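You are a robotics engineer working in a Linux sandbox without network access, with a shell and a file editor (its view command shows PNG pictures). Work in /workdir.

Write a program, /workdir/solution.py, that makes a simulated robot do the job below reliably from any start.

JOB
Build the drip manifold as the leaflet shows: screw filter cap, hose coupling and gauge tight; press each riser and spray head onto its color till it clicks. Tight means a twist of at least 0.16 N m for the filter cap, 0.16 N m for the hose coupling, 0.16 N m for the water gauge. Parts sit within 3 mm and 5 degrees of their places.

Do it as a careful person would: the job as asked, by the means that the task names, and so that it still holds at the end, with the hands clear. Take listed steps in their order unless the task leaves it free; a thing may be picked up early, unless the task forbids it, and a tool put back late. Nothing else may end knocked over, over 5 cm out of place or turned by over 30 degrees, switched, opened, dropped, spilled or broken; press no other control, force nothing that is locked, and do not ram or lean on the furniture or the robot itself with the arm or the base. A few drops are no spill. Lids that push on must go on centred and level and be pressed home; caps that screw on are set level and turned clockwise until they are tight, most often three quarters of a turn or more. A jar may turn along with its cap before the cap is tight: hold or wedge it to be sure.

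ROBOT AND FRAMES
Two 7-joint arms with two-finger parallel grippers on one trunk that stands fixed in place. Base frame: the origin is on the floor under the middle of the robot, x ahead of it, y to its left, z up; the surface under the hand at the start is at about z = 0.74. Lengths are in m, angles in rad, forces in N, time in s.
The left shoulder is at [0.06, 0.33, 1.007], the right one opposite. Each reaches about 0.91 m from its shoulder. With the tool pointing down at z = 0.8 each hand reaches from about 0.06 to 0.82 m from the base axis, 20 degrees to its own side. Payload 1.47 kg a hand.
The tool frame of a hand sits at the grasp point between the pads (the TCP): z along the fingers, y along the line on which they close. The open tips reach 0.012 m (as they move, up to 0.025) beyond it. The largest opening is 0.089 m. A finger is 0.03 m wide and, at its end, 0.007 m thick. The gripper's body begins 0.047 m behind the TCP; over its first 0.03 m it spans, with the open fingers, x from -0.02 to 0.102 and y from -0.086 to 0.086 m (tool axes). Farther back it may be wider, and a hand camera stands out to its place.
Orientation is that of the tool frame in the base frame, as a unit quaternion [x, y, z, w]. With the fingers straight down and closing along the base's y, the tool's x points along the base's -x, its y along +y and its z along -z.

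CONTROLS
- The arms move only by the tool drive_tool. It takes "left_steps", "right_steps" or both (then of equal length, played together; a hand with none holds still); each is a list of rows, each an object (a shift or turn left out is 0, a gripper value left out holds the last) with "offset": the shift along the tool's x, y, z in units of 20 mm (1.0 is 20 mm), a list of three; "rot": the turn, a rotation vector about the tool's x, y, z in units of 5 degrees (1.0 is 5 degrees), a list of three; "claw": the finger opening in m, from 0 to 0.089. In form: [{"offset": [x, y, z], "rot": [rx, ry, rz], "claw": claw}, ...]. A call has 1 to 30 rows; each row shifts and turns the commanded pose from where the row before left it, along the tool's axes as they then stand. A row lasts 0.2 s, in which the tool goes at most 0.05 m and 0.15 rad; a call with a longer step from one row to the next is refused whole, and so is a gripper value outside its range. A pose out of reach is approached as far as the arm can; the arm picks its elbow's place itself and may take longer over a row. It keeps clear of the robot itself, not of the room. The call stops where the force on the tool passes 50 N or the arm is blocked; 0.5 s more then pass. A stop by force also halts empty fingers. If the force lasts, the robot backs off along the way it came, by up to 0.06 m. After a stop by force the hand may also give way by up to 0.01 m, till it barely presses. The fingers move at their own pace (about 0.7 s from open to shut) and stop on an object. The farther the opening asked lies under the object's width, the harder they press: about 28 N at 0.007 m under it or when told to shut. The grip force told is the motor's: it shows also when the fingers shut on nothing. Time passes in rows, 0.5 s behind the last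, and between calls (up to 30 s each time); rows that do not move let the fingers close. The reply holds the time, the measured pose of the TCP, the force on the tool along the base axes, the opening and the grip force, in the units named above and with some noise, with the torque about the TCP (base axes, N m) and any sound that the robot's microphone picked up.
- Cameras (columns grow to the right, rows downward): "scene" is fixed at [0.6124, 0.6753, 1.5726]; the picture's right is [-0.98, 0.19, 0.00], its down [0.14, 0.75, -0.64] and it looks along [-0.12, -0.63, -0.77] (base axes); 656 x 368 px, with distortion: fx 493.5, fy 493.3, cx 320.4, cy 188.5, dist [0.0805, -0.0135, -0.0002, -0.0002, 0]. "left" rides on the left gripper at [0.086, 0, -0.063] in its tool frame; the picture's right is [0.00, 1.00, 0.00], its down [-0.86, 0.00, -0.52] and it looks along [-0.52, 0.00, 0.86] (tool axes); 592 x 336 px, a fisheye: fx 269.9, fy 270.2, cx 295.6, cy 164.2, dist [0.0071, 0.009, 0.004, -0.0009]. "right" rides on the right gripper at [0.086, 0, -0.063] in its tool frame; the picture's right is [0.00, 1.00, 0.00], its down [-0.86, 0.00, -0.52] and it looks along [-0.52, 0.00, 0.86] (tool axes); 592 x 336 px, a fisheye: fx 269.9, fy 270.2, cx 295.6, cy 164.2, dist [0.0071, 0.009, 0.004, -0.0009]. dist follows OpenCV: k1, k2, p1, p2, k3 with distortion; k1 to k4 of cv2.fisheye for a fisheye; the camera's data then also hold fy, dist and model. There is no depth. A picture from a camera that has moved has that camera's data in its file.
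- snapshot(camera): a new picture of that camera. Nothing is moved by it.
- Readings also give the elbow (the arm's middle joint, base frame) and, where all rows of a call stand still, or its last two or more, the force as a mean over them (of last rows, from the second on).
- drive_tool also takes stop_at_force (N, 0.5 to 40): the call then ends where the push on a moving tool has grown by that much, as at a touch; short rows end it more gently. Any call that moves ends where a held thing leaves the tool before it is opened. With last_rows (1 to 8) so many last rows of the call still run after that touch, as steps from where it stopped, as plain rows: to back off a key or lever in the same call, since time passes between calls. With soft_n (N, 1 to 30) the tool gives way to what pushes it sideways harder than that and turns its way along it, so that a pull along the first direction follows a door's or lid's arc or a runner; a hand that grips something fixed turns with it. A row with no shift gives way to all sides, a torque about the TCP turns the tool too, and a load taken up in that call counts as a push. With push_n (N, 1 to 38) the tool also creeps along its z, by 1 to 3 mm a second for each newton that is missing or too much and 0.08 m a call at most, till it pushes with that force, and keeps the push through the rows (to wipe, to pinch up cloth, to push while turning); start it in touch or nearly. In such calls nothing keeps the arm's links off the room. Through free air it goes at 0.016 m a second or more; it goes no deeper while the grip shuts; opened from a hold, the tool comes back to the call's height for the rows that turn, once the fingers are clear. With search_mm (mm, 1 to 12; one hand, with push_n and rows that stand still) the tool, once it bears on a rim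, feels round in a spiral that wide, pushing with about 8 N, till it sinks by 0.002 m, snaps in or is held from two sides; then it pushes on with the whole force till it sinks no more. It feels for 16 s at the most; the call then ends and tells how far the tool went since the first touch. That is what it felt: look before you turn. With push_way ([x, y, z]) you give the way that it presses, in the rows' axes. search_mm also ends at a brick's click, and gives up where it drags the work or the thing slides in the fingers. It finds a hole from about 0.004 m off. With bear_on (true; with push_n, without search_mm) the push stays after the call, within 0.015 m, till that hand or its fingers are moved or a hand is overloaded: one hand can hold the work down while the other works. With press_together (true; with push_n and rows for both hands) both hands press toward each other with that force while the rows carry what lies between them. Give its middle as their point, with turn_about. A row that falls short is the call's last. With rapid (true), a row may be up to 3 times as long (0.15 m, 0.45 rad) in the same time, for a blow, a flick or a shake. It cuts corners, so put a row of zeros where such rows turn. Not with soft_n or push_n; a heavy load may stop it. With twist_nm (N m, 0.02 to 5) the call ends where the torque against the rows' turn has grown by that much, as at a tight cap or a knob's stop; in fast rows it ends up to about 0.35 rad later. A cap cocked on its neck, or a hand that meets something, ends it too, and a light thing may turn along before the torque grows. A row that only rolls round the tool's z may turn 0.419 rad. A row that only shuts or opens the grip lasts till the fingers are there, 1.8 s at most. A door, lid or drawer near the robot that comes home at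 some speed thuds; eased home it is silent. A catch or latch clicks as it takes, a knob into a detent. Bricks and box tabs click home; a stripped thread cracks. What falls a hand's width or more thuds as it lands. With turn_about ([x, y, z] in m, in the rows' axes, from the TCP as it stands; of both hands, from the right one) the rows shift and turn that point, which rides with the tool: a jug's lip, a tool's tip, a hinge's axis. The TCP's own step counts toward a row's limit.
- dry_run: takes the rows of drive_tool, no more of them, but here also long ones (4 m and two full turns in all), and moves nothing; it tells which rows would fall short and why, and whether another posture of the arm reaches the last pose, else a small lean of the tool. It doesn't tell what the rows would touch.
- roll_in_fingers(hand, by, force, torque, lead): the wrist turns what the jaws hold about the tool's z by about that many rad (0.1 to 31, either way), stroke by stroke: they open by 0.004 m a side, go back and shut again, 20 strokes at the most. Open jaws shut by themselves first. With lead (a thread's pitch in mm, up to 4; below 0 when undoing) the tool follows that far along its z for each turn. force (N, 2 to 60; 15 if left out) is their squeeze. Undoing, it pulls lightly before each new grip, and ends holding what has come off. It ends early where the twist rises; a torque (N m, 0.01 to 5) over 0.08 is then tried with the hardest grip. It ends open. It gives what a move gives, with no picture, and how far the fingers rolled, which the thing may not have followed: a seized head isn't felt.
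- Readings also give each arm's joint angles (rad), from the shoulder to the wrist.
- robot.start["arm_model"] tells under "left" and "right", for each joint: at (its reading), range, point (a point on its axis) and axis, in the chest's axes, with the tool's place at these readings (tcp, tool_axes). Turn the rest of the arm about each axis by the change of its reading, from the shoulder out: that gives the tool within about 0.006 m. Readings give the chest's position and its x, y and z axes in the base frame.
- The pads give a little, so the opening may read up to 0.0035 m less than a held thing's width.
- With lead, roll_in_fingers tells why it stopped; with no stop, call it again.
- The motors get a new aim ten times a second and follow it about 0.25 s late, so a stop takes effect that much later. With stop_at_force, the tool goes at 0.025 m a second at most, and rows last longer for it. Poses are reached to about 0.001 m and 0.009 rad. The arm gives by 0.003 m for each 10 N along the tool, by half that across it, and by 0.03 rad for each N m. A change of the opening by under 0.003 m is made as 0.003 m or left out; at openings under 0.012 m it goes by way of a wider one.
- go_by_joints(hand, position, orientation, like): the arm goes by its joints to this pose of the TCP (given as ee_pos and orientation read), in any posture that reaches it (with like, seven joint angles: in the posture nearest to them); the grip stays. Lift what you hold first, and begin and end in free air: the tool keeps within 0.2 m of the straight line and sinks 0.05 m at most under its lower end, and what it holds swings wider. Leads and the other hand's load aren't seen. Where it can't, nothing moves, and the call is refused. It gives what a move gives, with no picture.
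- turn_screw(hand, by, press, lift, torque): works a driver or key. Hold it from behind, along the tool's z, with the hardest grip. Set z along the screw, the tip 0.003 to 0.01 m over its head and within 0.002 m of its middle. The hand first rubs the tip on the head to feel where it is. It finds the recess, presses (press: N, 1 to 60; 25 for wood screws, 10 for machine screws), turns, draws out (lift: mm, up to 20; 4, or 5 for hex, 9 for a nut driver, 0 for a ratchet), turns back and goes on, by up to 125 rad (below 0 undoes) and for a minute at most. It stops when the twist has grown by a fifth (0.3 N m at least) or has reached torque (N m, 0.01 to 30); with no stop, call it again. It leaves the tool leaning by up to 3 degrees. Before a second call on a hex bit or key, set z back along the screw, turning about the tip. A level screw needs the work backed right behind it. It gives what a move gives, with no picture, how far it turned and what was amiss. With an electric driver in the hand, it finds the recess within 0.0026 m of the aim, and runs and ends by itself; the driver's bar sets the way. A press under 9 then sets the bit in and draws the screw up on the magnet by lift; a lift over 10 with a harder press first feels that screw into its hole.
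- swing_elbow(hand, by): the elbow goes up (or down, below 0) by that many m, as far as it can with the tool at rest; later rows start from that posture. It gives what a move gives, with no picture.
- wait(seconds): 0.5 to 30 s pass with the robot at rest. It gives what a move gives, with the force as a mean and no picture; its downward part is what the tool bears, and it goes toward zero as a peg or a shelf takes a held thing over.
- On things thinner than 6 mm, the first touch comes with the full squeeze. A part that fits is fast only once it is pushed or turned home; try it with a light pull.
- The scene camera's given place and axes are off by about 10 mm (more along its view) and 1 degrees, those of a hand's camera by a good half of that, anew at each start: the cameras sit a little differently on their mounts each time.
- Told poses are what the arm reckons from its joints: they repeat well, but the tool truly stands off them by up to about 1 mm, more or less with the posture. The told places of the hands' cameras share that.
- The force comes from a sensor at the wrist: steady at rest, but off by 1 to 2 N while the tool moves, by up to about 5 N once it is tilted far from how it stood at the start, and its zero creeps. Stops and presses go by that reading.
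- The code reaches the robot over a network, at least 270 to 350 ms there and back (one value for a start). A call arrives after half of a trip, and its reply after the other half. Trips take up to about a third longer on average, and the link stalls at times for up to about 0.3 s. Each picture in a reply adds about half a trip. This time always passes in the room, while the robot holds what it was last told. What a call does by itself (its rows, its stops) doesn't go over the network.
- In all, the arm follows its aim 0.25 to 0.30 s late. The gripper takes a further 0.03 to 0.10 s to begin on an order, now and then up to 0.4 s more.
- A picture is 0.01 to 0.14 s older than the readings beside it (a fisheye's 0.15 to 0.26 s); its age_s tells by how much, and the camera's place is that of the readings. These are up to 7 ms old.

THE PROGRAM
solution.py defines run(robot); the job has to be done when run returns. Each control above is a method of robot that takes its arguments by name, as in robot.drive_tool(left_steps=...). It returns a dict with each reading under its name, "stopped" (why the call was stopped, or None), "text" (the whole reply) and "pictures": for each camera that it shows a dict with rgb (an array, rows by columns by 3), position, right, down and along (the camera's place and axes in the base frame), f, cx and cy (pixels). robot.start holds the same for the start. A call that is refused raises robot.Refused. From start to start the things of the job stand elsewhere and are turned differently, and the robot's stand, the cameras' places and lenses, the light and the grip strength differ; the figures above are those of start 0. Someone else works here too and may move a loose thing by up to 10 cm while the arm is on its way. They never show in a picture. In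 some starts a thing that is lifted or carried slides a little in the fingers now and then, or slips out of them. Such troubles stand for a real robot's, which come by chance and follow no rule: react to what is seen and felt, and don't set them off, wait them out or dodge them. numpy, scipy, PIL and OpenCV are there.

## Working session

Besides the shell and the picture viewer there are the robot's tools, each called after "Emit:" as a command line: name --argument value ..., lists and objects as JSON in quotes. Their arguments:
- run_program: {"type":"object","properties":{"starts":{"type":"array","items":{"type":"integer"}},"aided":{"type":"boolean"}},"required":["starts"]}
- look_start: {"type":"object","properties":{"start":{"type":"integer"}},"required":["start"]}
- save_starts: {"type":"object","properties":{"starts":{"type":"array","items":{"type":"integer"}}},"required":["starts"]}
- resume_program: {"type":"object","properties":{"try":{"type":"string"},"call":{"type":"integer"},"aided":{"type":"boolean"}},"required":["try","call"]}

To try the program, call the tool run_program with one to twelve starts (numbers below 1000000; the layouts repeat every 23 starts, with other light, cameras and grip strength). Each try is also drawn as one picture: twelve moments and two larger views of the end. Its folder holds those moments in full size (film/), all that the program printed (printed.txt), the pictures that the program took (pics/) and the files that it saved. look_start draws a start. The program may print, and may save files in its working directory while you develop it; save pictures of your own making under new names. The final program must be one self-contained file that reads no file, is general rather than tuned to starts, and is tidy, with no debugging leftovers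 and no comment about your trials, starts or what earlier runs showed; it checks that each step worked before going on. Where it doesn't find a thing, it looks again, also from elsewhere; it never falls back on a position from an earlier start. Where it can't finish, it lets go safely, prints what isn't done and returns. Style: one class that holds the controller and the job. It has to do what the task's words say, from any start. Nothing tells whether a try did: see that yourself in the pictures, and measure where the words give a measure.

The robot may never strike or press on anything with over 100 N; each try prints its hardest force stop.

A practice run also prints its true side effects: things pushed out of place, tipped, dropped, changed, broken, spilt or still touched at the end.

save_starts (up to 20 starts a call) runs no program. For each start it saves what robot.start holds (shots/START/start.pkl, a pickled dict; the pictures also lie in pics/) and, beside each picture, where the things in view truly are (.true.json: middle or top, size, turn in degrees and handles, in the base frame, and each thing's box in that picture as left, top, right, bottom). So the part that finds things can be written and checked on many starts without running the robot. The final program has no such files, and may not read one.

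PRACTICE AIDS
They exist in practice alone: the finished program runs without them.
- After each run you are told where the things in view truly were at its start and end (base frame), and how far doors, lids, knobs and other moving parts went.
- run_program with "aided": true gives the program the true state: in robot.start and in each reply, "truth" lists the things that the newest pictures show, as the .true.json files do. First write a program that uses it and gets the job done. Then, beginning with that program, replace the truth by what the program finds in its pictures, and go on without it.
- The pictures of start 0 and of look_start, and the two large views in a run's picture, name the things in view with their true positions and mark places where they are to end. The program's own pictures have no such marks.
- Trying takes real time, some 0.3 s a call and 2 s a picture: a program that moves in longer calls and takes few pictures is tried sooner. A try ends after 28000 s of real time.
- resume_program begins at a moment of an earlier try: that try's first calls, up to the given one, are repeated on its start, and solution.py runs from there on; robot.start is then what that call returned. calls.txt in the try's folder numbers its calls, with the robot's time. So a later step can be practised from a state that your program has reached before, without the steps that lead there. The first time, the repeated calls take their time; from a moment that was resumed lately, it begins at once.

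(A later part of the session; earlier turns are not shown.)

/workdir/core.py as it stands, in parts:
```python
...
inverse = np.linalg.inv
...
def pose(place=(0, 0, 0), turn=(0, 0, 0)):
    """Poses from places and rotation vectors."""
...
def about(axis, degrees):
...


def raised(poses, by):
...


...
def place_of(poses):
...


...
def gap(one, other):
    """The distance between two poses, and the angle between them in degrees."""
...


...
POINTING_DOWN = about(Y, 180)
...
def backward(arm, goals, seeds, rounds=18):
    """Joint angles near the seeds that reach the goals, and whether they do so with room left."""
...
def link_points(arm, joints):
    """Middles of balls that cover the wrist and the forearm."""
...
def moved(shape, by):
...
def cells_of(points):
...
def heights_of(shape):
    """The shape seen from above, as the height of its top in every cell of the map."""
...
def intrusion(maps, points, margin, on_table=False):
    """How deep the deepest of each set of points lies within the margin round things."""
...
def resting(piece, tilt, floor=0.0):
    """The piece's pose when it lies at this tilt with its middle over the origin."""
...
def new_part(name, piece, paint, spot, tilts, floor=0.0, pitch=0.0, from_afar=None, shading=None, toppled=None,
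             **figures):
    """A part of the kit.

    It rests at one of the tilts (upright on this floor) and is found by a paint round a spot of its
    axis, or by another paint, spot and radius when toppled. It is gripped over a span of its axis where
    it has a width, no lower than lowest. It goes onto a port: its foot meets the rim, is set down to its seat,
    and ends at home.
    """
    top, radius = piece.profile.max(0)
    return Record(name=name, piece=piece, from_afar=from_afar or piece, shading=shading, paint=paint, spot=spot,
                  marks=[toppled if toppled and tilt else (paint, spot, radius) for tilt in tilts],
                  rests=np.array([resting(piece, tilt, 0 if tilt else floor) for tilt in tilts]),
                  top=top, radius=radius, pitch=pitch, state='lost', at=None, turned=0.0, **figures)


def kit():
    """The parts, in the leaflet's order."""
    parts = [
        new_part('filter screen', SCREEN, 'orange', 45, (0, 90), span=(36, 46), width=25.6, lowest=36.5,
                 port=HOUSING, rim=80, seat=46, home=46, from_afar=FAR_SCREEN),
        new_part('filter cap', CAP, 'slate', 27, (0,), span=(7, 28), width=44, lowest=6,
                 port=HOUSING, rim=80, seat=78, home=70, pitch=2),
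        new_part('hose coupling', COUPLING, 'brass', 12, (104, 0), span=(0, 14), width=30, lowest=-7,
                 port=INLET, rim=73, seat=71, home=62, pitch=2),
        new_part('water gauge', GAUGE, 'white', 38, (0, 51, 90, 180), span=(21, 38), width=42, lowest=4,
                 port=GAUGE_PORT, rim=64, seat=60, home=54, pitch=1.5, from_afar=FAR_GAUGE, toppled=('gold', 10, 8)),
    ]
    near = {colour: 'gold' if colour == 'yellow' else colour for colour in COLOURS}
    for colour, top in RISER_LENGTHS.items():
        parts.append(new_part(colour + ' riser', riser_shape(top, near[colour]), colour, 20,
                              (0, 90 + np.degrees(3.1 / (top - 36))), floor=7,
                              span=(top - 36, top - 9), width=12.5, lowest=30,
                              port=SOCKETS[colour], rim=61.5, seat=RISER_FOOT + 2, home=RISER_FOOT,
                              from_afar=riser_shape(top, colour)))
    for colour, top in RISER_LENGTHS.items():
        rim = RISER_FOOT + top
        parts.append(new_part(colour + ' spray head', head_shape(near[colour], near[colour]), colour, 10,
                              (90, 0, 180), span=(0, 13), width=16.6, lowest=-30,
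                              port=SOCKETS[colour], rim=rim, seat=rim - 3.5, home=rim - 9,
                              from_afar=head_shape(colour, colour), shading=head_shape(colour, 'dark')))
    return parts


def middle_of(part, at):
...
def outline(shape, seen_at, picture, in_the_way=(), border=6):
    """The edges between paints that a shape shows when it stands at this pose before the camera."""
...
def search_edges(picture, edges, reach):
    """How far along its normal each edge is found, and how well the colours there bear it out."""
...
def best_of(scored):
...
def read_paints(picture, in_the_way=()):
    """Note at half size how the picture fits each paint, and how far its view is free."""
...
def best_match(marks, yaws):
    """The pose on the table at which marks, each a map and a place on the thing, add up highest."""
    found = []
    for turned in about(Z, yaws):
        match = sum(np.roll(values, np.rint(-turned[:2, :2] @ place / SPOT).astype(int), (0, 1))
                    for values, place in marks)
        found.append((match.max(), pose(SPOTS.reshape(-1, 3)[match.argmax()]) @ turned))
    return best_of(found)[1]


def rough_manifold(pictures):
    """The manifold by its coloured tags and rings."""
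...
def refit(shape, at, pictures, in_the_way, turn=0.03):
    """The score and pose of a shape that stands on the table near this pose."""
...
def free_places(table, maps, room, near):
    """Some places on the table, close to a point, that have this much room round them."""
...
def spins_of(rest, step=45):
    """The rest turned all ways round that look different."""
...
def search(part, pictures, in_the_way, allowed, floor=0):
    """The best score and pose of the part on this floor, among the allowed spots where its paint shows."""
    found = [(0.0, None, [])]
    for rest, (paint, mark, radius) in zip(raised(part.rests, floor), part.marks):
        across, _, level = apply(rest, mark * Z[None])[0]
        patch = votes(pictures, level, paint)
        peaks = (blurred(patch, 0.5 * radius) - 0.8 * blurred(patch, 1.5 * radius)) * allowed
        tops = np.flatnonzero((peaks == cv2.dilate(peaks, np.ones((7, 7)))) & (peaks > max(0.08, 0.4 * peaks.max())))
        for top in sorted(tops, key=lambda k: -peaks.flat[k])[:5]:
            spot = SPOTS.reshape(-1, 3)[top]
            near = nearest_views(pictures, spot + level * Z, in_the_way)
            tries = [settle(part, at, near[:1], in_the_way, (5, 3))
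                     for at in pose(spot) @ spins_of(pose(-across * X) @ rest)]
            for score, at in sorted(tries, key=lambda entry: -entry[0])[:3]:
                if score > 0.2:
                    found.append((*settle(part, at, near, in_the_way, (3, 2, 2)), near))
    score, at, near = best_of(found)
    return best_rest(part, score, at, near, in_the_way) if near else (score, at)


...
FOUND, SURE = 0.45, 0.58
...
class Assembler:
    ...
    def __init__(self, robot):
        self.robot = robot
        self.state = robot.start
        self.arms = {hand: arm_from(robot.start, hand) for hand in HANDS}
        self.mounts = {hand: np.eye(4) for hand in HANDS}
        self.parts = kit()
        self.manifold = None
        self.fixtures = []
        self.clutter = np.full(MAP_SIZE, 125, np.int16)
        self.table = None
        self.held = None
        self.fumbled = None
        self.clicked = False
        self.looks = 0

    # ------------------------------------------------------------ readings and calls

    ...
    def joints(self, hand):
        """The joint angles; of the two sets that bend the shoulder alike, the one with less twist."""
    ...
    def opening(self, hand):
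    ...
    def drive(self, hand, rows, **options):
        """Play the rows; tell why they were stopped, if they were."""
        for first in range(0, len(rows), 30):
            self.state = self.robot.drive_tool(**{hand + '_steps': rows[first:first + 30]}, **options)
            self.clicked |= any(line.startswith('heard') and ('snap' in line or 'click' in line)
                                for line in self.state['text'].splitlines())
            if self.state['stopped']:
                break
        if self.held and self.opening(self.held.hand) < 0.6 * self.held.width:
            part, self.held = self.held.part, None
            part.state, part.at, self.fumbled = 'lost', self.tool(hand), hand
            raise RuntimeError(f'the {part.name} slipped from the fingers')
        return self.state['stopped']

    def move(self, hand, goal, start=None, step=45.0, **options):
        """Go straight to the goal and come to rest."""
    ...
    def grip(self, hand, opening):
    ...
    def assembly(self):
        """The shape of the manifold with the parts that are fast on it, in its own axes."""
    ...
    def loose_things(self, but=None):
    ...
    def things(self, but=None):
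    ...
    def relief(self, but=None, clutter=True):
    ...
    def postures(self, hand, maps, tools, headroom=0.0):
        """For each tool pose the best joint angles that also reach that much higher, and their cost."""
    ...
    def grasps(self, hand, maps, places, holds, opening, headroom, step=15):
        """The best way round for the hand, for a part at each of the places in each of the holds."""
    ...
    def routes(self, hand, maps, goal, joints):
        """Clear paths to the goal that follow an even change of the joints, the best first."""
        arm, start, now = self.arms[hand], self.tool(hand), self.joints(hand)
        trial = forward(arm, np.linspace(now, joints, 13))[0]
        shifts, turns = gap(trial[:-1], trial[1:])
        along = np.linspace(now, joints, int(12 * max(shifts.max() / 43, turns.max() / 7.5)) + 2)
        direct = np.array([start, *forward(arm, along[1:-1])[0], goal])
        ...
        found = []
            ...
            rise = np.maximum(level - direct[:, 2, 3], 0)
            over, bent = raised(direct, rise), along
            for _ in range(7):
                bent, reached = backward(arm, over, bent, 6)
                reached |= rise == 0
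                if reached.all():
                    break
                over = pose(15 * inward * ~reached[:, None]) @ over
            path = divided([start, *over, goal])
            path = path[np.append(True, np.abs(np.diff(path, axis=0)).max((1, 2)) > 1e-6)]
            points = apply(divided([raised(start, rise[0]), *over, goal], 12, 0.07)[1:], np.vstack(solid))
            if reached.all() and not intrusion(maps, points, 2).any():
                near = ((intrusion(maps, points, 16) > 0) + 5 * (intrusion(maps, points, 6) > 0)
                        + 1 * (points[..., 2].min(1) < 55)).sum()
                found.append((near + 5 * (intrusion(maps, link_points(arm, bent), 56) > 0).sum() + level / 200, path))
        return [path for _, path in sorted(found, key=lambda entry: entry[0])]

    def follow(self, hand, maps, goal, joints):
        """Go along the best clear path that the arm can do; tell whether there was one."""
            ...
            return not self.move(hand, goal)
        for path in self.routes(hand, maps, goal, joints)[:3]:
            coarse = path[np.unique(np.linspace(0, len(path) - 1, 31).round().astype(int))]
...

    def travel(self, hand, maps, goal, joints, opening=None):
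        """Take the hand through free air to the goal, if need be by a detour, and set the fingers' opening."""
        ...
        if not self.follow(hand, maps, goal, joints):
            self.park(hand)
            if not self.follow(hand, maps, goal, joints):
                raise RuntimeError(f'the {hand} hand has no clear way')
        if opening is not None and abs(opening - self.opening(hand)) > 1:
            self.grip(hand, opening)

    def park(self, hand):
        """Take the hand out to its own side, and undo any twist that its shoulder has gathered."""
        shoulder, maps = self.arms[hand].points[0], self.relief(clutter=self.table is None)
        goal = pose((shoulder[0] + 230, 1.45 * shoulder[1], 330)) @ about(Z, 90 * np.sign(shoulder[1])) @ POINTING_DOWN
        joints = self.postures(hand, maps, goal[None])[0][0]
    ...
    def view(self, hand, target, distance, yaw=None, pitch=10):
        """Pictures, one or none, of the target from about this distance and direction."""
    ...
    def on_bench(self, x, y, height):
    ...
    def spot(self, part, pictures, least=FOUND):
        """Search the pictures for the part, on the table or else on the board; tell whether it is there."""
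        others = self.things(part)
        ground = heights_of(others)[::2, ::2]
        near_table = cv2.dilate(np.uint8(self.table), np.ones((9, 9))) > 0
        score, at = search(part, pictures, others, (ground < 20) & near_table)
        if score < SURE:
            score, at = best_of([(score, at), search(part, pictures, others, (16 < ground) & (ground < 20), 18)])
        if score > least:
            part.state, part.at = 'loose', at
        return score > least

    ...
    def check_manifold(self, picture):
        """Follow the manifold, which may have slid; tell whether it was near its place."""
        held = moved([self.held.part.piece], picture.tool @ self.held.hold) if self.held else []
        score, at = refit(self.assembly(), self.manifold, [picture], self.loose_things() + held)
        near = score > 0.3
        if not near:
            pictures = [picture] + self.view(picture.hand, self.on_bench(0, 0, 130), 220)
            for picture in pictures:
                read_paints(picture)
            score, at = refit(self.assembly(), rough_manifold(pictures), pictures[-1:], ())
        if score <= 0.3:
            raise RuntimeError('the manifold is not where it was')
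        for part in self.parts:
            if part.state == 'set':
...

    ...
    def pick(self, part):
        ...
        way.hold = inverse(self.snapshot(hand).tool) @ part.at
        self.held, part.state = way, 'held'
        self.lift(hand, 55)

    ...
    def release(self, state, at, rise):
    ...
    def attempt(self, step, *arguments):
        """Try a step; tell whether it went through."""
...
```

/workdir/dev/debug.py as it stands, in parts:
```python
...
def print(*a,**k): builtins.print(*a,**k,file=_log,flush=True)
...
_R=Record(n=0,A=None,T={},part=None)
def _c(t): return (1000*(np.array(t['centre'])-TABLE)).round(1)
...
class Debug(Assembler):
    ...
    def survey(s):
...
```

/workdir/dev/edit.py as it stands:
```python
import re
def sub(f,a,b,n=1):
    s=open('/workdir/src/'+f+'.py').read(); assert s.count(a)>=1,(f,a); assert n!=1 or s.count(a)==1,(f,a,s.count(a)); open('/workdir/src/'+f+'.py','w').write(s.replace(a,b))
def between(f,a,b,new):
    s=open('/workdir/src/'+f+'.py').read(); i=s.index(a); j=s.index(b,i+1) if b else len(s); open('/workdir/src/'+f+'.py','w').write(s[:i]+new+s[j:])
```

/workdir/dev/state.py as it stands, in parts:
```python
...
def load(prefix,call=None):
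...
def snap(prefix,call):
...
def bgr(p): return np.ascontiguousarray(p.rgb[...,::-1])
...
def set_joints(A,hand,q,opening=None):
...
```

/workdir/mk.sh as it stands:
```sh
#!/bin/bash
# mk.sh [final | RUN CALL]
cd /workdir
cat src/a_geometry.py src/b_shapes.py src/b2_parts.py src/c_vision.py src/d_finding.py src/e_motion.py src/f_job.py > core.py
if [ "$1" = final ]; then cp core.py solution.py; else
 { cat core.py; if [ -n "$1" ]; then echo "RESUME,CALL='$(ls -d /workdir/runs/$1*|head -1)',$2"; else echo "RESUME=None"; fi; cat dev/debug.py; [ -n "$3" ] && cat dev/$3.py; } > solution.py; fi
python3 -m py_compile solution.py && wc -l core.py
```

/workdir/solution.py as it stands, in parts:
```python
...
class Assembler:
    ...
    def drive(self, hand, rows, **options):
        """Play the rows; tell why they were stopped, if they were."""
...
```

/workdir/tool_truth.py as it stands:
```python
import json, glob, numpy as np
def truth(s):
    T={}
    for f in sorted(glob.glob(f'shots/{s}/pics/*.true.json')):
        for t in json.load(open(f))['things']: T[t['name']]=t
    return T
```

```bash
cd /workdir && W=200 ./lg 027_start20 266 290; cat > v/t.py <<'E'
exec(open('dev/state.py').read())
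A=load('027_start20',266)
p=snap('027_start20',269)
im=cv2.resize(bgr(p),None,fx=2,fy=2)
s,at=refit(A.assembly(),A.manifold,[p],A.loose_things())
e=outline(A.assembly(),inverse(p.camera)@at,p)
miss,w=search_edges(p,e,2)
for u,ww,m in zip(e.pixels,w,miss): cv2.circle(im,tuple(int(round(v*16)) for v in u+.25),12,((255,255,255) if abs(m)<1.3 else (0,255,255)) if ww>.4 else (255,0,255),-1,cv2.LINE_AA,3)
cv2.imwrite('v/a.png',im); print(s,len(e.points),(w>.4).mean(),p.gains*175)
E
./py v/t.py; ls runs/027_start20*/state_2*
```

```text
267 l 30 t 546.5 [611.5 -111.7 169.2] F [-0.1 0.4 0.2] w 12.9 q [1.08 0.85 -0.12 1.54 -1.74 1.28 2.41] 
268 l 2 t 547.9 [611.2 -111.6 130.9] F [-0.1 0.3 -0.2] w 12.9
269 TRUE man [632. -66.] -90.0 TRUE part [632. -106. 120.] 160.0 2
 hold [0.6 0.25 0.21 0.16] [0. -0.88 0.] 0.0 true-old [1.74 -1.5 1.86] tilt 0 2
 refit 0.34 [2.03 -1.35 -0. -0.2] at [629.58 -69.77] -90.32
270 l 4 {'saf': 4} t 550.5 [610.3 -115.3 112.6] F [-0.2 0.1 0.1] w 12.9
271 TRUE man [632. -66.] -90.0 TRUE part [631. -109. 102.] 160.0 2
 hold [0.6 0.25 0.28 0.14] [0. 0.01 0.] 0.0 true-old [2.14 -0.72 1.47] tilt 0 2
 refit 0.29 [-0.77 0.05 -0.01 -0.06] at [629.63 -69.] -90.38
273 l 18 t 556.1 [635.6 -69.1 258.6] F [0.3 0.2 0.1] w 12.9 q [0.42 0.81 0.47 0.87 -0.46 1.4 0.78] 
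274 TRUE man [632. -66.] -90.0 TRUE part [628. -68. 235.] 107.0 78
 refit 0.64 [0.74 7.25 0. -2.86] at [631.28 -68.36] -89.86
== red riser held call 274 t 556.1 cpu 25
276 l 17 t 561.7 [611.2 -113. 131.3] F [0. 0. 0.] w 12.9 q [1.08 0.94 -0.13 1.48 -1.72 1.3 2.44] 
277 TRUE man [632. -66.] -90.0 TRUE part [632. -107. 121.] 158.0 2
 hold [0.61 0.25 0.24 0.16] [0. -0.03 0.] 0.0 true-old [2.24 -0.59 1.9] tilt 0 2
 refit 0.33 [1.52 -1.74 -0. -0.48] at [629.54 -69.88] -90.34
278 l 4 {'saf': 4} t 564.3 [610.7 -115.3 112.] F [0. 0.2 0.2] w 12.9
279 TRUE man [632. -66.] -90.0 TRUE part [631. -109. 101.] 158.0 2
 hold [0.63 0.25 0.29 0.14] [0. 0.02 0.] 0.0 true-old [1.89 -0.83 1.37] tilt 0 2
 refit 0.28 [-0.51 -0.27 -0. -0.17] at [629.28 -69.37] -90.51
281 l 18 t 570.2 [635.5 -69.4 258.3] F [0.5 0.3 -0.2] w 12.9 q [0.42 0.81 0.47 0.86 -0.45 1.4 0.79] 
282 TRUE man [632. -66.] -90.0 TRUE part [627. -69. 236.] 105.0 78
 refit 0.64 [0.3 -0.86 0. 0.13] at [631.14 -68.3] -89.87
== red riser held call 282 t 570.2 cpu 26
284 l 17 t 575.8 [611.1 -113.7 131.4] F [0.1 0.3 0.2] w 12.9 q [1.09 0.94 -0.14 1.49 -1.73 1.29 2.46] 
285 TRUE man [632. -66.] -90.0 TRUE part [632. -108. 121.] 157.0 2
 hold [0.61 0.26 0.2 0.15] [0. -0.04 0.] 0.0 true-old [2.3 0.31 2.] tilt 0 2
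 refit 0.33 [1.67 -2.46 -0. -0.61] at [628.68 -69.98] -90.48
286 l 4 {'saf': 4} t 578.4 [609.8 -115.2 112.4] F [-0.1 0.2 0.] w 12.9
287 TRUE man [632. -66.] -90.0 TRUE part [630. -109. 101.] 157.0 2
 hold [0.62 0.26 0.29 0.16] [0. 0.01 0.] 0.0 true-old [1.63 -0.94 1.59] tilt 0 2
 refit 0.29 [-0.88 0.64 -0.01 0.08] at [629.33 -69.11] -90.40
289 l 18 t 584.2 [633.7 -70.7 259.] F [0.5 0.2 -0.3] w 12.9 q [0.43 0.81 0.45 0.86 -0.46 1.4 0.79] 
290 TRUE man [632. -66.] -90.0 TRUE part [626. -70. 236.] 106.0 78
 refit 0.63 [-3.66 -0.69 0. 0.08] at [631.31 -68.34] -89.92
runs/027_start20/state_202.pkl
runs/027_start20/state_240.pkl
runs/027_start20/state_250.pkl
runs/027_start20/state_256.pkl
runs/027_start20/state_265.pkl
runs/027_start20/state_274.pkl
runs/027_start20/state_282.pkl
runs/027_start20/state_290.pkl
runs/027_start20/state_298.pklTraceback (most recent call last):
  File "/workdir/v/t.py", line 2, in <module>
    A=load('027_start20',266)
  File "<string>", line 14, in load
FileNotFoundError: [Errno 2] No such file or directory: 'runs/027_start20/state_266.pkl'
```

View /workdir/v/a.png

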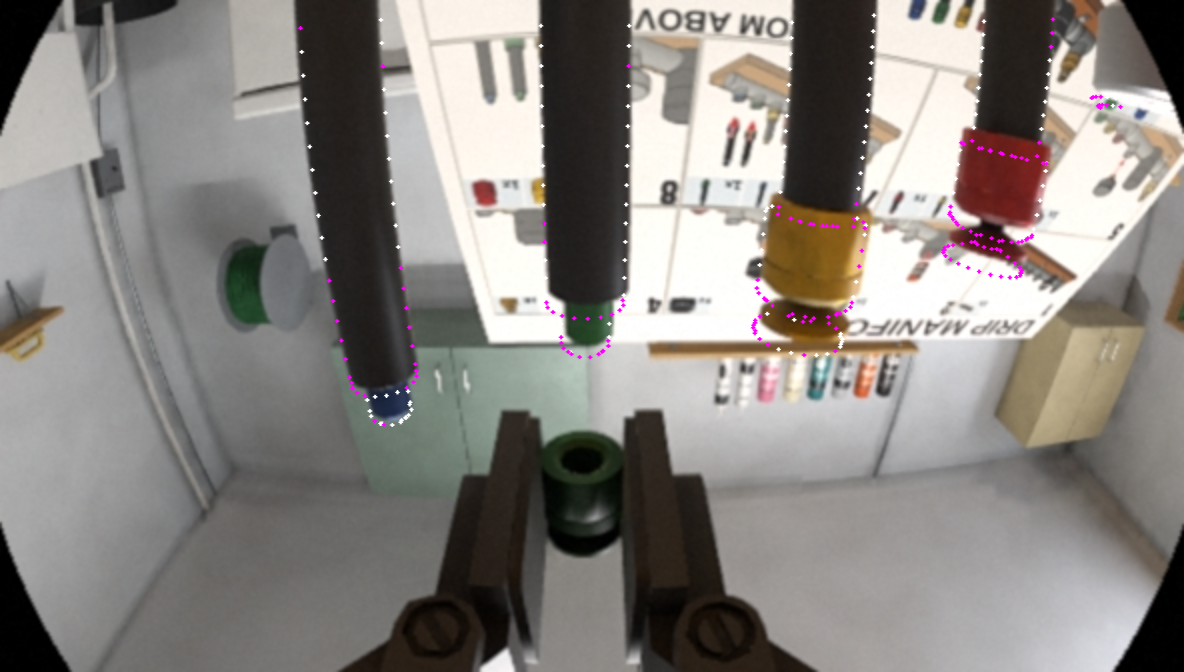

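```bash
cd /workdir && sed -i "s/load('027_start20',266)/load('027_start20',265)/" v/t.py && ./py v/t.py; grep calibrate runs/027_start20*/log.txt; grep -h calibrate runs/027_start21*/log.txt
```

```text
0.3410735131329796 227 0.6255506607929515 [1.21 1.25 1.28]
      calibrate 0.60 [630.33 -67.94  -0.  ] [-0.13  0.41  6.48  0.14  0.44 -0.07] [-1.    0.4  -9.98 -0.24  0.53  0.41]
      calibrate 0.67 [633.03 -68.82  -0.05] [ 1.7   0.8   4.98 -0.13 -0.45 -0.21] [ 2.17  0.29 -0.53 -0.23 -0.37  0.03]
      calibrate 0.68 [633.   -68.83  -0.1 ] [-0.25 -0.12  0.1  -0.03  0.07 -0.06] [-0.36 -0.4   0.16 -0.08  0.1  -0.05]
      calibrate 0.62 [581.14 116.44   0.  ] [-3.24 -2.04  0.53  0.52 -0.04  0.33] [ 3.18  2.32  0.01 -0.53  0.11  0.12]
      calibrate 0.71 [586.8  115.67  -0.05] [-4.16  3.83  1.95 -0.03  0.33 -0.4 ] [-0.06 -0.24  4.16 -0.95 -0.08 -0.48]
      calibrate 0.73 [586.82 115.73  -0.11] [ 0.8  -0.27  0.13 -0.06 -0.2   0.03] [ 0.31  0.01  0.09  0.01 -0.08  0.03]
```

View /workdir/v/a.png

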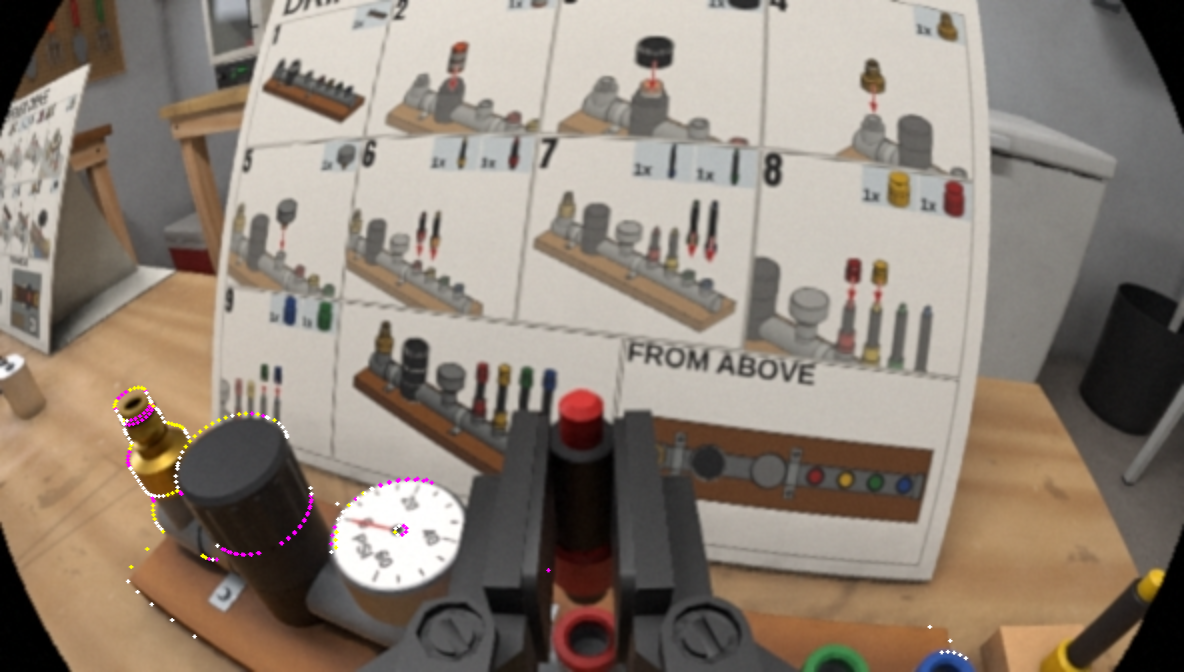

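```bash
cd /workdir && for f in runs/02[0-7]*/log.txt; do n=$(grep -c Setback $f); echo "$(echo $f | cut -d/ -f2 | cut -c1-14) $(grep Setback $f | sed 's/Setback: the //; s/ from the fingers//; s/spray //' | sort | uniq -c | tr -s ' ' | tr '\n' ';' | cut -c1-230)"; done
```

```text
020_start13  5 green head does not go onto its port.; 1 yellow riser is not on its port.;
021_start0  20 Setback: there is no room to grasp the yellow head.;
021_start1  20 Setback: there is no room to grasp the red riser.;
021_start2  1 filter screen is not where it was.; 1 water gauge slipped.;
021_start3  18 Setback: there is no room to grasp the yellow head.; 1 yellow head is not where it was.;
022_start46  1 red head has not clicked.; 1 water gauge slipped.; 1 yellow head does not go onto its port.;
022_start47  17 yellow riser is nowhere to be seen.; 1 yellow riser slipped.;
022_start50  1 red head is not where it was.; 12 red head is nowhere to be seen.; 1 red head slipped.; 3 right hand has no clear way.;
022_start51  2 red head has not clicked.; 1 red head is not on its port.; 1 red head is not where it was.; 13 red head is nowhere to be seen.;
022_start52  1 red head is not where it was.; 1 yellow head does not go onto its port.; 11 yellow head is nowhere to be seen.; 1 yellow head slipped.;
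022_start53 
023_start52 
024_start52 
025_start10  1 red head has not clicked.;
025_start11 
025_start12  1 Setback: there is no room to grasp the water gauge.; 5 water gauge is not where it was.; 4 water gauge is nowhere to be seen.;
025_start14 
025_start8 
025_start9  1 green head does not go onto its port.;
026_start12 
027_start15 
027_start16 
027_start17  1 filter cap is not where it was.; 7 hose coupling is not where it was.; 2 hose coupling slipped.;
027_start18 
027_start19  12 right hand has no clear way aside.;
027_start20 
027_start21 
027_start22 
027_start47  1 hose coupling slipped.; 10 left hand has no clear way.;
027_start50  1 blue head does not go onto its port.; 1 red head is not where it was.;
```

```bash
cd /workdir && W=260 ./lg 027_start50 520 536; W=260 ./lg 027_start20 612 624
```

```text
520 r 16 t 972.6 [676.9 -203.6 226.5] F [-0.3 -0.4 0.] w 27.3 q [0.5 0.61 -0.44 1.25 0.25 1.33 -2.29] 
521 r 1 t 973.9 [676.7 -203.7 226.3] F [-0.4 -0.3 -0.5] w 40.3
522 TRUE man [677. -89.] -89.0 TRUE part [679. -203. 152.] -164.0 2
 refit 0.70 [0.74 2.33 -0. -0.36] at [676.34 -89.76] -89.08
523 r 1 t 976.1 [676.8 -203.7 226.3] F [-0.3 -0.3 -0.5] w 0.0
524 r 5 {'saf': 4} t 978.6 [678.8 -202.9 189.2] F [-0.5 0. -0.4] w 0.0
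525 r 2 t 979.9 [678.8 -203.2 186.1] F [-0.6 -0.3 -0.4] w 0.0
526 r 2 t 981.2 [679.6 -203.3 186.] F [-0.8 -0.5 3.1] w 0.0
527 r 2 t 982.5 [679.7 -203.3 186.] F [-0.6 -0.5 5.8] w 0.0
528 r 2 t 983.8 [679.5 -203.1 185.9] F [-0.3 -2.1 8.9] w 0.0
529 r 2 t 985.1 [679.3 -203.1 185.9] F [0.1 -1.8 12.1] w 0.0
530 r 2 t 986.4 [678.6 -203.2 185.4] F [0.5 -2.2 15.2] w 0.0
531 r 2 t 987.7 [678.6 -202.9 184.8] F [0. -2.3 18.7] w 0.0
532 r 2 t 989.0 [678.2 -203.1 181.6] F [-0.8 -0.1 0.5] w 0.0 q -2.299 ['heard: snap', 'stopped in row 2 (right hand): the force on the tool passed its limit at 50 N (the readings are from after the stop); the commanded pose is now the measured one']
533 r 4 t 990.6 [679. -202.6 240.5] F [-0.9 -0.4 -0.6] w 0.0
== blue spray head loose call 533 t 990.6 cpu 34
 pick left width 16.6 11 slant -80 direct True clutter True z [-0.15 0.09 -0.98] [0.59 0.96 -0.53 1.06 0.37 1.39 2.71]
535 r 17 t 995.6 [289.2 -478.2 329.8] F [-0.2 -0.6 -0.6] w 0.0 q [0.08 -0.8 -0.42 2.33 -0.29 1.56 -1.79] 
612 TRUE man [631. -67.] -90.0 TRUE part [631. -106. 126.] 162.0 1
 refit 0.67 [-0.54 3.18 0. 0.14] at [632.08 -67.64] -90.17
613 r 1 t 1144.4 [629.2 -108.9 195.6] F [0.3 0.2 0.3] w 0.0
614 r 5 {'saf': 4} t 1146.9 [632. -106.9 162.] F [0.1 0. 0.7] w 0.0
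615 r 2 t 1148.3 [632.2 -106.9 161.1] F [-0.3 0. 3.6] w 0.0
616 r 2 t 1149.7 [632.2 -106.6 160.1] F [-0.5 -0.3 6.3] w 0.0
617 r 2 t 1151.0 [632.6 -106.2 159.8] F [-1.2 0. 9.5] w 0.0
618 r 2 t 1152.4 [631.6 -107.5 159.1] F [-1.6 -0.8 12.] w 0.0
619 r 2 t 1153.7 [631.2 -107.4 158.4] F [-1. -0.4 14.5] w 0.0
620 r 2 t 1155.0 [631.7 -107.3 157.8] F [-2.3 -0.9 18.] w 0.0
621 r 2 t 1156.3 [631.8 -107.1 157.3] F [-2.8 -1.2 21.4] w 0.0
622 r 2 t 1157.8 [631.2 -108.1 153.6] F [0.2 0. 1.6] w 0.0 q -2.295 ['heard: snap', 'stopped in row 2 (right hand): the force on the tool passed its limit at 50 N (the readings are from after the stop); the commanded pose is now the measured one']
623 r 4 t 1159.5 [631.4 -108. 212.2] F [0.1 0.4 0.6] w 0.0
== yellow spray head loose call 623 t 1159.5 cpu 47
 pick left width 16.6 11 slant 90 direct True clutter True z [0. -0. -1.] [1.02 0.44 -0.35 1.89 0.2 0.84 0.1]
```

```bash
cd /workdir && ls runs/027_start50*/ | grep -v -E 'snap_|state_' ; grep -rn -i "stops so far" runs/027_start50*/*.txt | tail -3; tail -5 runs/027_start50*/printed.txt; sed -n 528,536p runs/027_start50*/calls.txt | cut -c1-300
```

```text
calls.txt
film
film.png
log.txt
maps.pkl
pics
printed.txt
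solution.py
Setback: the red spray head is not where it was.
Setback: the blue spray head does not go onto its port.
The manifold is built.
END t 1166.2 cpu 39 rss 146

528 983.8 s drive_tool
529 985.1 s drive_tool
530 986.4 s drive_tool
531 987.7 s drive_tool
532 989.0 s drive_tool
533 990.6 s drive_tool
534 991.3 s dry_run
535 995.6 s drive_tool
536 996.1 s dry_run
```

```bash
cd /workdir && cat > v/t.py <<'E'
import glob,re,collections
import numpy as np
for f in sorted(glob.glob('runs/02[5-7]*/log.txt')):
    part=state=None; prev=None; out=[]
    for l in open(f):
        if l.startswith('=='):
            m=re.match(r'== (.*) (\w+) call',l); part,state=m.groups()
        m=re.match(r'(\d+) ([lr]) \d+ (.*?)t \S+ \[(.*?)\] F \[(.*?)\]',l)
        if m:
            z=float(m.group(4).split()[2]); F=float(m.group(5).split()[2])
            if 'heard: snap' in l or ('heard' in l and 'snap' in l):
                out.append('%s%s %s%s %.0f>%.0f dz%.1f%s'%(part[0],part.split()[-1][0],m.group(2),'P' if 'push_n' in l else '',prev[1],F,prev[0]-z,' STOP' if '50 N' in l else ''))
            prev=(z,F)
    print(f.split('/')[1][:12],' | '.join(out))
E
./py v/t.py
```

```text
025_start10 rr r 14>17 dz0.8 | yr r 19>21 dz1.0 | gr r 15>17 dz0.8 | br r 26>28 dz0.8 | rh r 21>20 dz3.7 | yh r 20>20 dz3.6 | gh l 23>21 dz3.7 | bh r 21>20 dz3.9
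025_start11 rr r 18>21 dz0.8 | yr r 14>16 dz0.9 | gr l 22>25 dz0.8 | br l 16>19 dz1.3 | rh l 12>12 dz3.6 | yh r 16>16 dz3.7 | gh r 14>13 dz4.2 | bh l 12>11 dz4.0
025_start12 
025_start14 rr l 25>28 dz1.0 | yr r 14>16 dz0.8 | gr r 21>24 dz1.1 | br r 20>23 dz0.7 | rh r 20>18 dz3.7 | yh r 12>10 dz4.1 | gh l 13>16 dz2.3 | bh r 23>22 dz3.6
025_start8 rr l 14>16 dz1.0 | yr r 25>28 dz0.9 | gr r 21>24 dz1.1 | br r 22>25 dz1.0 | rh r 16>15 dz3.8 | yh l 14>12 dz3.7 | gh l 12>12 dz2.3 | bh r 19>19 dz3.5
025_start9 rr l 22>24 dz0.9 | yr r 23>26 dz1.0 | gr r 20>22 dz0.6 | br r 26>29 dz0.9 | rh r 21>21 dz3.5 | yh r 13>12 dz3.8 | gh r 25>23 dz4.0 | bh r 17>16 dz3.4
026_start12 
027_start15 rr r 21>24 dz0.9 | yr r 22>25 dz1.0 | gr r 23>26 dz1.2 | br r 24>27 dz0.6 | rh r 12>11 dz3.3 | yh l 13>12 dz3.1 | gh l 24>22 dz3.8 | bh l 24>23 dz3.8
027_start16 rr r 11>13 dz0.8 | yr l 18>20 dz0.6 | gr r 23>25 dz1.1 | br r 23>25 dz1.0 | rh r 17>17 dz3.7 | yh l 20>19 dz3.7 | gh l 13>13 dz4.3 | bh l 23>24 dz3.4
027_start17 
027_start18 rr r 20>23 dz1.1 | yr r 11>13 dz0.8 | gr r 18>20 dz1.1 | br r 24>26 dz1.2 | rh r 13>12 dz2.9 | yh l 15>14 dz3.6 | gh l 18>17 dz3.7 | bh r 20>20 dz3.5
027_start19 
027_start20 rr l 17>20 dz1.1 | yr r 26>30 dz1.0 | gr r 14>17 dz0.9 | br r 14>16 dz1.0 | rh r 21>2 dz3.7 STOP | yh l 14>14 dz3.3
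027_start21 rr r 15>17 dz0.9 | yr r 24>26 dz0.8 | gr r 20>23 dz0.8 | br r 13>16 dz0.9 | rh r 23>21 dz3.9 | yh l 17>17 dz3.5 | gh r 20>19 dz4.0 | bh r 18>17 dz3.9
027_start22 rr r 15>17 dz0.9 | yr r 18>21 dz1.0 | gr r 26>27 dz1.0 | br r 12>14 dz1.0 | rh r 14>13 dz3.5 | yh l 16>16 dz3.3 | gh r 12>11 dz3.8 | bh r 11>11 dz2.8
027_start47 
027_start50 rr r 14>18 dz0.5 | yr r 24>26 dz1.2 | gr r 14>16 dz1.0 | br r 17>20 dz1.0 | rh r 24>22 dz3.8 | yh r 19>17 dz4.0 | gh r 19>0 dz3.2 STOP | bh r 21>2 dz3.6 STOP
```

```bash
cd /workdir && cat > v/e.py <<'E'
exec(open('dev/edit.py').read())
# 1 coupling upside-down, strangers
sub('b2_parts',"'brass', 12, (104, 0), span","'brass', 12, (104, 0, 180), span")
sub('b2_parts',"state='lost', at=None, turned=0.0,","state='lost', at=None, known=False, turned=0.0,")
sub('d_finding',"""    score, at, near = best_of(found)
    return best_rest""","""    found = [entry for entry in found if allowed[tuple(k // 2 for k in cells_of(middle_of(part, entry[1])))]]
    score, at, near = best_of([(0.0, None, []), *found])
    return best_rest""")
sub('d_finding',"    found = [(0.0, None, [])]\n    for rest, (paint","    found = []\n    for rest, (paint")
sub('e_motion',"""        \"\"\"Search the pictures for the part, on the table or else on the board; tell whether it is there.\"\"\"
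        others = self.things(part)
        ground = heights_of(others)[::2, ::2]
        near_table = cv2.dilate(np.uint8(self.table), np.ones((9, 9))) > 0
        score, at = search(part, pictures, others, (ground < 20) & near_table)
""","""        \"\"\"Search the pictures for the part, on the table or else on the board; tell whether it is there.

        What lay on the table while the part was known to be elsewhere is not the part.
        \"\"\"
        others = self.things(part)
        ground = heights_of(others)[::2, ::2]
        near_table = cv2.dilate(np.uint8(self.table), np.ones((9, 9))) > 0
        strangers = cv2.morphologyEx(np.uint8(self.clutter[::2, ::2] > 0), cv2.MORPH_OPEN, np.ones((3, 3))) > 0
        score, at = search(part, pictures, others, (ground < 20) & near_table & ~(strangers & part.known))
""")
sub('e_motion',"""            part.state, part.at = 'loose', at
        return score > least""","""            part.state, part.at, part.known = 'loose', at, part.known or score > SURE
        return score > least""")
sub('f_job',"        self.held, part.state = way, 'held'\n","        self.held, part.state, part.known = way, 'held', True\n")
# 2 routes
sub('e_motion',"""            over, bent = raised(direct, rise), along
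            for _ in range(7):
                bent, reached = backward(arm, over, bent, 6)
                reached |= rise == 0
                if reached.all():
                    break
                over = pose(15 * inward * ~reached[:, None]) @ over
""","""            over, bent = raised(direct, rise), along
            for _ in range(7):
                bent, reached = backward(arm, over, bent, 6)
                reached |= rise == 0
                if reached.all():
                    break
                over = pose(15 * inward * ~reached[:, None]) @ over
            else:
                over = raised(direct, rise)
""")
sub('e_motion',"""            if reached.all() and not intrusion(maps, points, 2).any():
                near = ((intrusion(maps, points, 16) > 0) + 5 * (intrusion(maps, points, 6) > 0)
                        + 1 * (points[..., 2].min(1) < 55)).sum()
                found.append((near + 5 * (intrusion(maps, link_points(arm, bent), 56) > 0).sum() + level / 200, path))
""","""            if not intrusion(maps, points, 2).any():
                near = ((intrusion(maps, points, 16) > 0) + 5 * (intrusion(maps, points, 6) > 0)
                        + 1 * (points[..., 2].min(1) < 55)).sum()
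                near += 5 * (intrusion(maps, link_points(arm, bent), 56) > 0).sum()
                found.append((near + level / 200 + 1000 * (not reached.all()), path))
""")
sub('e_motion',"self.routes(hand, maps, goal, joints)[:3]:","self.routes(hand, maps, goal, joints):")
# 3 travel
sub('e_motion',"""            self.park(hand)
            if not self.follow(hand, maps, goal, joints):
                raise RuntimeError(f'the {hand} hand has no clear way')
        if opening is not None and abs(opening - self.opening(hand)) > 1:
            self.grip(hand, opening)
""","""            self.park(hand)
            self.set_opening(hand, opening)
            if not self.follow(hand, maps, goal, joints):
                raise RuntimeError(f'the {hand} hand has no clear way')
        self.set_opening(hand, opening)

    def set_opening(self, hand, opening):
        if opening is not None and abs(opening - self.opening(hand)) > 1:
            self.grip(hand, opening)
""")
# 4 check_manifold
sub('e_motion',"""        \"\"\"Follow the manifold, which may have slid; tell whether it was near its place.\"\"\"
        held = moved([self.held.part.piece], picture.tool @ self.held.hold) if self.held else []
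        score, at = refit(self.assembly(), self.manifold, [picture], self.loose_things() + held)
        near = score > 0.3
        if not near:
            pictures = [picture] + self.view(picture.hand, self.on_bench(0, 0, 130), 220)
            for picture in pictures:
                read_paints(picture)
            score, at = refit(self.assembly(), rough_manifold(pictures), pictures[-1:], ())
        if score <= 0.3:
            raise RuntimeError('the manifold is not where it was')
""","""        \"\"\"Follow the manifold, which may have slid; tell whether the picture showed it near its place.

        If not, the hand goes to look from above. Where that shows it unmoved, such a poor match is let pass in future.
        \"\"\"
        held = moved([self.held.part.piece], picture.tool @ self.held.hold) if self.held else []
        match, at = refit(self.assembly(), self.manifold, [picture], self.loose_things() + held)
        near = match >= self.poorest_match
        if not near:
            pictures = [picture] + self.view(picture.hand, self.on_bench(0, 0, 130), 220)
            for picture in pictures:
                read_paints(picture)
            score, at = refit(self.assembly(), rough_manifold(pictures), pictures[-1:], ())
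            if score < 0.3:
                raise RuntimeError('the manifold is not where it was')
            if gap(at, self.manifold)[0] < 6:
                self.poorest_match = 0.7 * match
""")
sub('e_motion',"        self.looks = 0\n","        self.looks = 0\n        self.poorest_match = 0.26\n")
E
python3 v/e.py && ./mk.sh && cat > v/t.py <<'E'
exec(open('dev/state.py').read())
A=load('027_start19',274)
set_joints(A,'right',[1.82,1.88,-1.4,2.27,-0.11,-0.17,2.02],24)
hand='right'; shoulder, maps = A.arms[hand].points[0], A.relief(clutter=False)
goal = pose((shoulder[0] + 230, 1.45 * shoulder[1], 330)) @ about(Z, 90 * np.sign(shoulder[1])) @ POINTING_DOWN
j=A.postures(hand,maps,goal[None])[0][0]
R=A.routes(hand,maps,goal,j); print(len(R),[ (len(r),r[:,2,3].max().round(),r[1,:3,3].round()) for r in R])
E
./py v/t.py; W=230 ./lg 027_start19 255 280
```

```text
1703 core.py
6 [(43, np.float64(330.0), array([ 638., -149.,  170.])), (44, np.float64(330.0), array([ 638., -149.,  167.])), (45, np.float64(330.0), array([ 638., -149.,  167.])), (46, np.float64(330.0), array([ 638., -149.,  167.])), (46, np.float64(330.0), array([ 638., -149.,  177.])), (48, np.float64(350.0), array([ 638., -149.,  177.]))]
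255 r 30 t 516.3 [546.7 -158.9 141.1] F [-0.3 -0.2 0.] w 23.5 q [0.94 0.29 -0.61 2. 0.13 0.89 -2.02] 
256 r 5 t 518.2 [538.9 -150.8 93.8] F [0. -0.3 0.3] w 23.5
257 TRUE man [659. -112.] -92.0 TRUE part [551. -159. 8.] -147.0 95
 confirm 0.82 [551.54 -159.58 8.73] moved [-0.85 -0.09 -0.] axis [-0.81 0.58 -0.1] 1.0
258 r 6 {'saf': 5} t 521.4 [539.7 -151.3 52.] F [0.2 -0.3 0.1] w 23.5
259 TRUE man [659. -112.] -92.0 TRUE part [551. -159. 8.] -147.0 95
 confirm 0.76 [551.78 -159.54 8.73] moved [0.24 0.03 -0.] axis [-0.81 0.57 -0.1] 1.0
260 r 4 {'saf': 5} t 523.9 [538.9 -151.2 27.2] F [0. -0.6 0.2] w 23.5
261 r 1 t 525.2 [538.9 -151.3 27.1] F [-0.2 -0.5 0.1] w 12.7
262 TRUE man [659. -112.] -92.0 TRUE part [551. -159. 8.] -147.0 95
263 r 4 t 527.3 [539.7 -151.5 82.7] F [-0.1 -0.3 -0.2] w 12.7
== red riser held call 263 t 527.3 cpu 23
265 r 30 t 534.7 [581.6 -246.8 140.2] F [-1.6 -3.2 -1.] w 12.7 q [1.7 1. -1.31 2.27 -0.69 0.45 0.86] 
266 r 13 t 538.1 [638.1 -146.7 132.8] F [-1.3 -3.6 -1.1] w 12.7 q [1.82 1.88 -1.4 2.27 -0.11 -0.17 2.02] 
267 TRUE man [659. -112.] -92.0 TRUE part [657. -153. 119.] 151.0 1
 hold [0.59 0.25 0.54 0.17] [0. -0.03 0.] 0.0 true-old [-0.24 0.19 -0.04] tilt 0 1
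 refit 0.56 [-0.99 0.55 0.01 -0.13] at [659.85 -111.51] -92.55
268 r 4 {'saf': 4} t 540.5 [639.3 -145.4 112.3] F [-1.3 -3.5 -1.1] w 12.7
269 TRUE man [659. -112.] -92.0 TRUE part [658. -152. 99.] 151.0 1
 hold [0.59 0.24 0.53 0.15] [0. -0.05 0.] 0.0 true-old [0.26 0.68 -0.16] tilt 0 1
 refit 0.50 [0.75 0.41 0.01 -0.01] at [660.23 -112.28] -92.56
270 r 2 {'saf': 4} t 542.3 [639.6 -146.5 111.3] F [-1.3 -3.5 -1.] w 12.7
271 r 6 {'push_n': 4.0} t 544.4 [638.2 -145.5 106.4] F [-5. -3. 2.5] w 12.7
 foot [-0.41 -1.36 -1.38] tilt 0.1
272 r 6 {'push_n': 9.0} t 546.5 [637.5 -145.9 97.6] F [-5.5 -2.9 10.] w 12.7
 foot [-0.14 -1.42 -9.94] tilt 0.7
273 r 1 t 548.1 [637.5 -145.9 96.8] F [-1.3 -3.5 -0.9] w 23.3
274 r 4 t 549.8 [638.6 -145.9 135.2] F [-1.2 -3.2 -0.9] w 23.3
== red riser set call 274 t 549.8 cpu 23
Setback: the right hand has no clear way aside.
== red riser set call 274 t 549.8 cpu 24
Setback: the right hand has no clear way aside.
== red riser set call 274 t 549.8 cpu 24
Setback: the right hand has no clear way aside.
== red riser set call 274 t 549.8 cpu 25
Setback: the right hand has no clear way aside.
== red riser set call 274 t 549.8 cpu 25
Setback: the right hand has no clear way aside.
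== red riser set call 274 t 549.8 cpu 26
Setback: the right hand has no clear way aside.
== red riser set call 274 t 549.8 cpu 26
Setback: the right hand has no clear way aside.
== red riser set call 274 t 549.8 cpu 27
Setback: the right hand has no clear way aside.
== red riser set call 274 t 549.8 cpu 27
Setback: the right hand has no clear way aside.
== red riser set call 274 t 549.8 cpu 28
Setback: the right hand has no clear way aside.
== red riser set call 274 t 549.8 cpu 28
Setback: the right hand has no clear way aside.
Setback: the right hand has no clear way aside.
Not done: red riser, yellow riser, green riser, blue riser, red spray head, yellow spray head, green spray head, blue spray head.
END t 549.8 cpu 29 rss 147
```

```bash
cd /workdir && cat dev/stop_gauge.py && cat > dev/topple.py <<'E'

def _drop(s,part,tilt,y):
    _R.part=part
    while part.state!='held': s.attempt(s.advance,part)
    h=s.held; maps=s.relief()
    spots=pose(free_places(s.table,maps,80,s.on_bench(y,-140,0)))
    rest=resting(part.piece,tilt); places=(spots[:,None]@spins_of(rest,30)).reshape(-1,4,4)
    for drop in (2,10,20,30,45,60):
        put=s.grasps(h.hand,maps,raised(places,drop),h.hold[None],h.opening,60,10)
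        if np.isfinite(put.cost).any(): break
    k=put.cost[:,0].argmin(); print('DROP',part.name,tilt,drop,place_of(places[k]))
    s.travel(h.hand,maps,raised(put.tools[k,0],60),put.joints[k,0]); s.move(h.hand,put.tools[k,0],step=8)
    s.release('loose',places[k],70); s.robot.wait(seconds=2)
    _tour(s,part,h.hand)
def _tour(s,part,hand):
    s.view(hand,middle_of(part,part.at)*(1,1,0)+130*Z,190)
    t=_R.T[part.name]; c=_c(t); print('NOW',c,t['tilt'],t['yaw'])
    part.at=pose(c*(1,1,0))@resting(part.piece,t['tilt'])
    for yaw,d,pitch in ((0,130,0),(60,200,20),(120,130,20),(180,150,20),(240,130,10),(300,250,10)):
        s.view(hand,c+45*Z,d,yaw,pitch)
def _build(s):
    s.survey()
    _drop(s,s.parts[0],SCREEN_TILT,-60)
    _drop(s,s.parts[1],CAP_TILT,80)
Debug.build=_build
_old=run
def run(robot):
    global SCREEN_TILT,CAP_TILT
    odd=robot.start['left_ee_pos'][0]*1e4%2<1
    SCREEN_TILT,CAP_TILT=(90,90)
    _old(robot)
E
sed -n 1,200p dev/debug.py | grep -n "def run" 
```

```text
_fit=Assembler.fit
def fit(s,part): return _fit(s,part) and part.name!='water gauge'
Debug.fit=fit
62:def run(robot):
```

```bash
cd /workdir && cat > dev/topple.py <<'E'

def _drop(s,part,tilt,y):
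    _R.part=part
    for _ in range(8):
        if part.state=='held': break
        s.attempt(s.advance,part)
    h=s.held; maps=s.relief()
    spots=pose(free_places(s.table,maps,80,s.on_bench(y,-140,0)))
    rest=resting(part.piece,tilt); places=(spots[:,None]@spins_of(rest,30)).reshape(-1,4,4)
    for drop in (2,10,20,30,45,60):
        put=s.grasps(h.hand,maps,raised(places,drop),h.hold[None],h.opening,60,10)
        if np.isfinite(put.cost).any(): break
    k=put.cost[:,0].argmin(); print('DROP',part.name,tilt,drop,place_of(places[k]))
    s.travel(h.hand,maps,raised(put.tools[k,0],60),put.joints[k,0]); s.move(h.hand,put.tools[k,0],step=8)
    s.release('loose',places[k],70); s.robot.wait(seconds=2) if 0 else s.drive(h.hand,[{}]*10)
    _tour(s,part,h.hand)
def _tour(s,part,hand):
    s.view(hand,middle_of(part,part.at)*(1,1,0)+130*Z,190)
    t=_R.T[part.name]; c=_c(t); print('NOW',c,t['tilt'],t['yaw'])
    rest=resting(part.piece,t['tilt'])
    if 60<t['tilt']<120: rest=about(Z,np.degrees(np.arctan2(part.at[1,2],part.at[0,2])))@rest
    part.at=pose(c*(1,1,0))@rest
    for yaw,d,pitch in ((0,130,0),(60,200,20),(120,130,20),(180,150,20),(240,130,10),(300,250,10)):
        s.view(hand,c+45*Z,d,yaw,pitch)
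def _build(s):
    s.survey()
    for k,y in ((0,-60),(1,80)):
        for tilt in (90,180):
            try: _drop(s,s.parts[k],tilt,y)
            except Exception: print(traceback.format_exc())
Debug.build=_build
E
./mk.sh "" "" topple && tail -c 300 solution.py
```

```text
1703 core.py
0),(180,150,20),(240,130,10),(300,250,10)):
        s.view(hand,c+45*Z,d,yaw,pitch)
def _build(s):
    s.survey()
    for k,y in ((0,-60),(1,80)):
        for tilt in (90,180):
            try: _drop(s,s.parts[k],tilt,y)
            except Exception: print(traceback.format_exc())
Debug.build=_build
```

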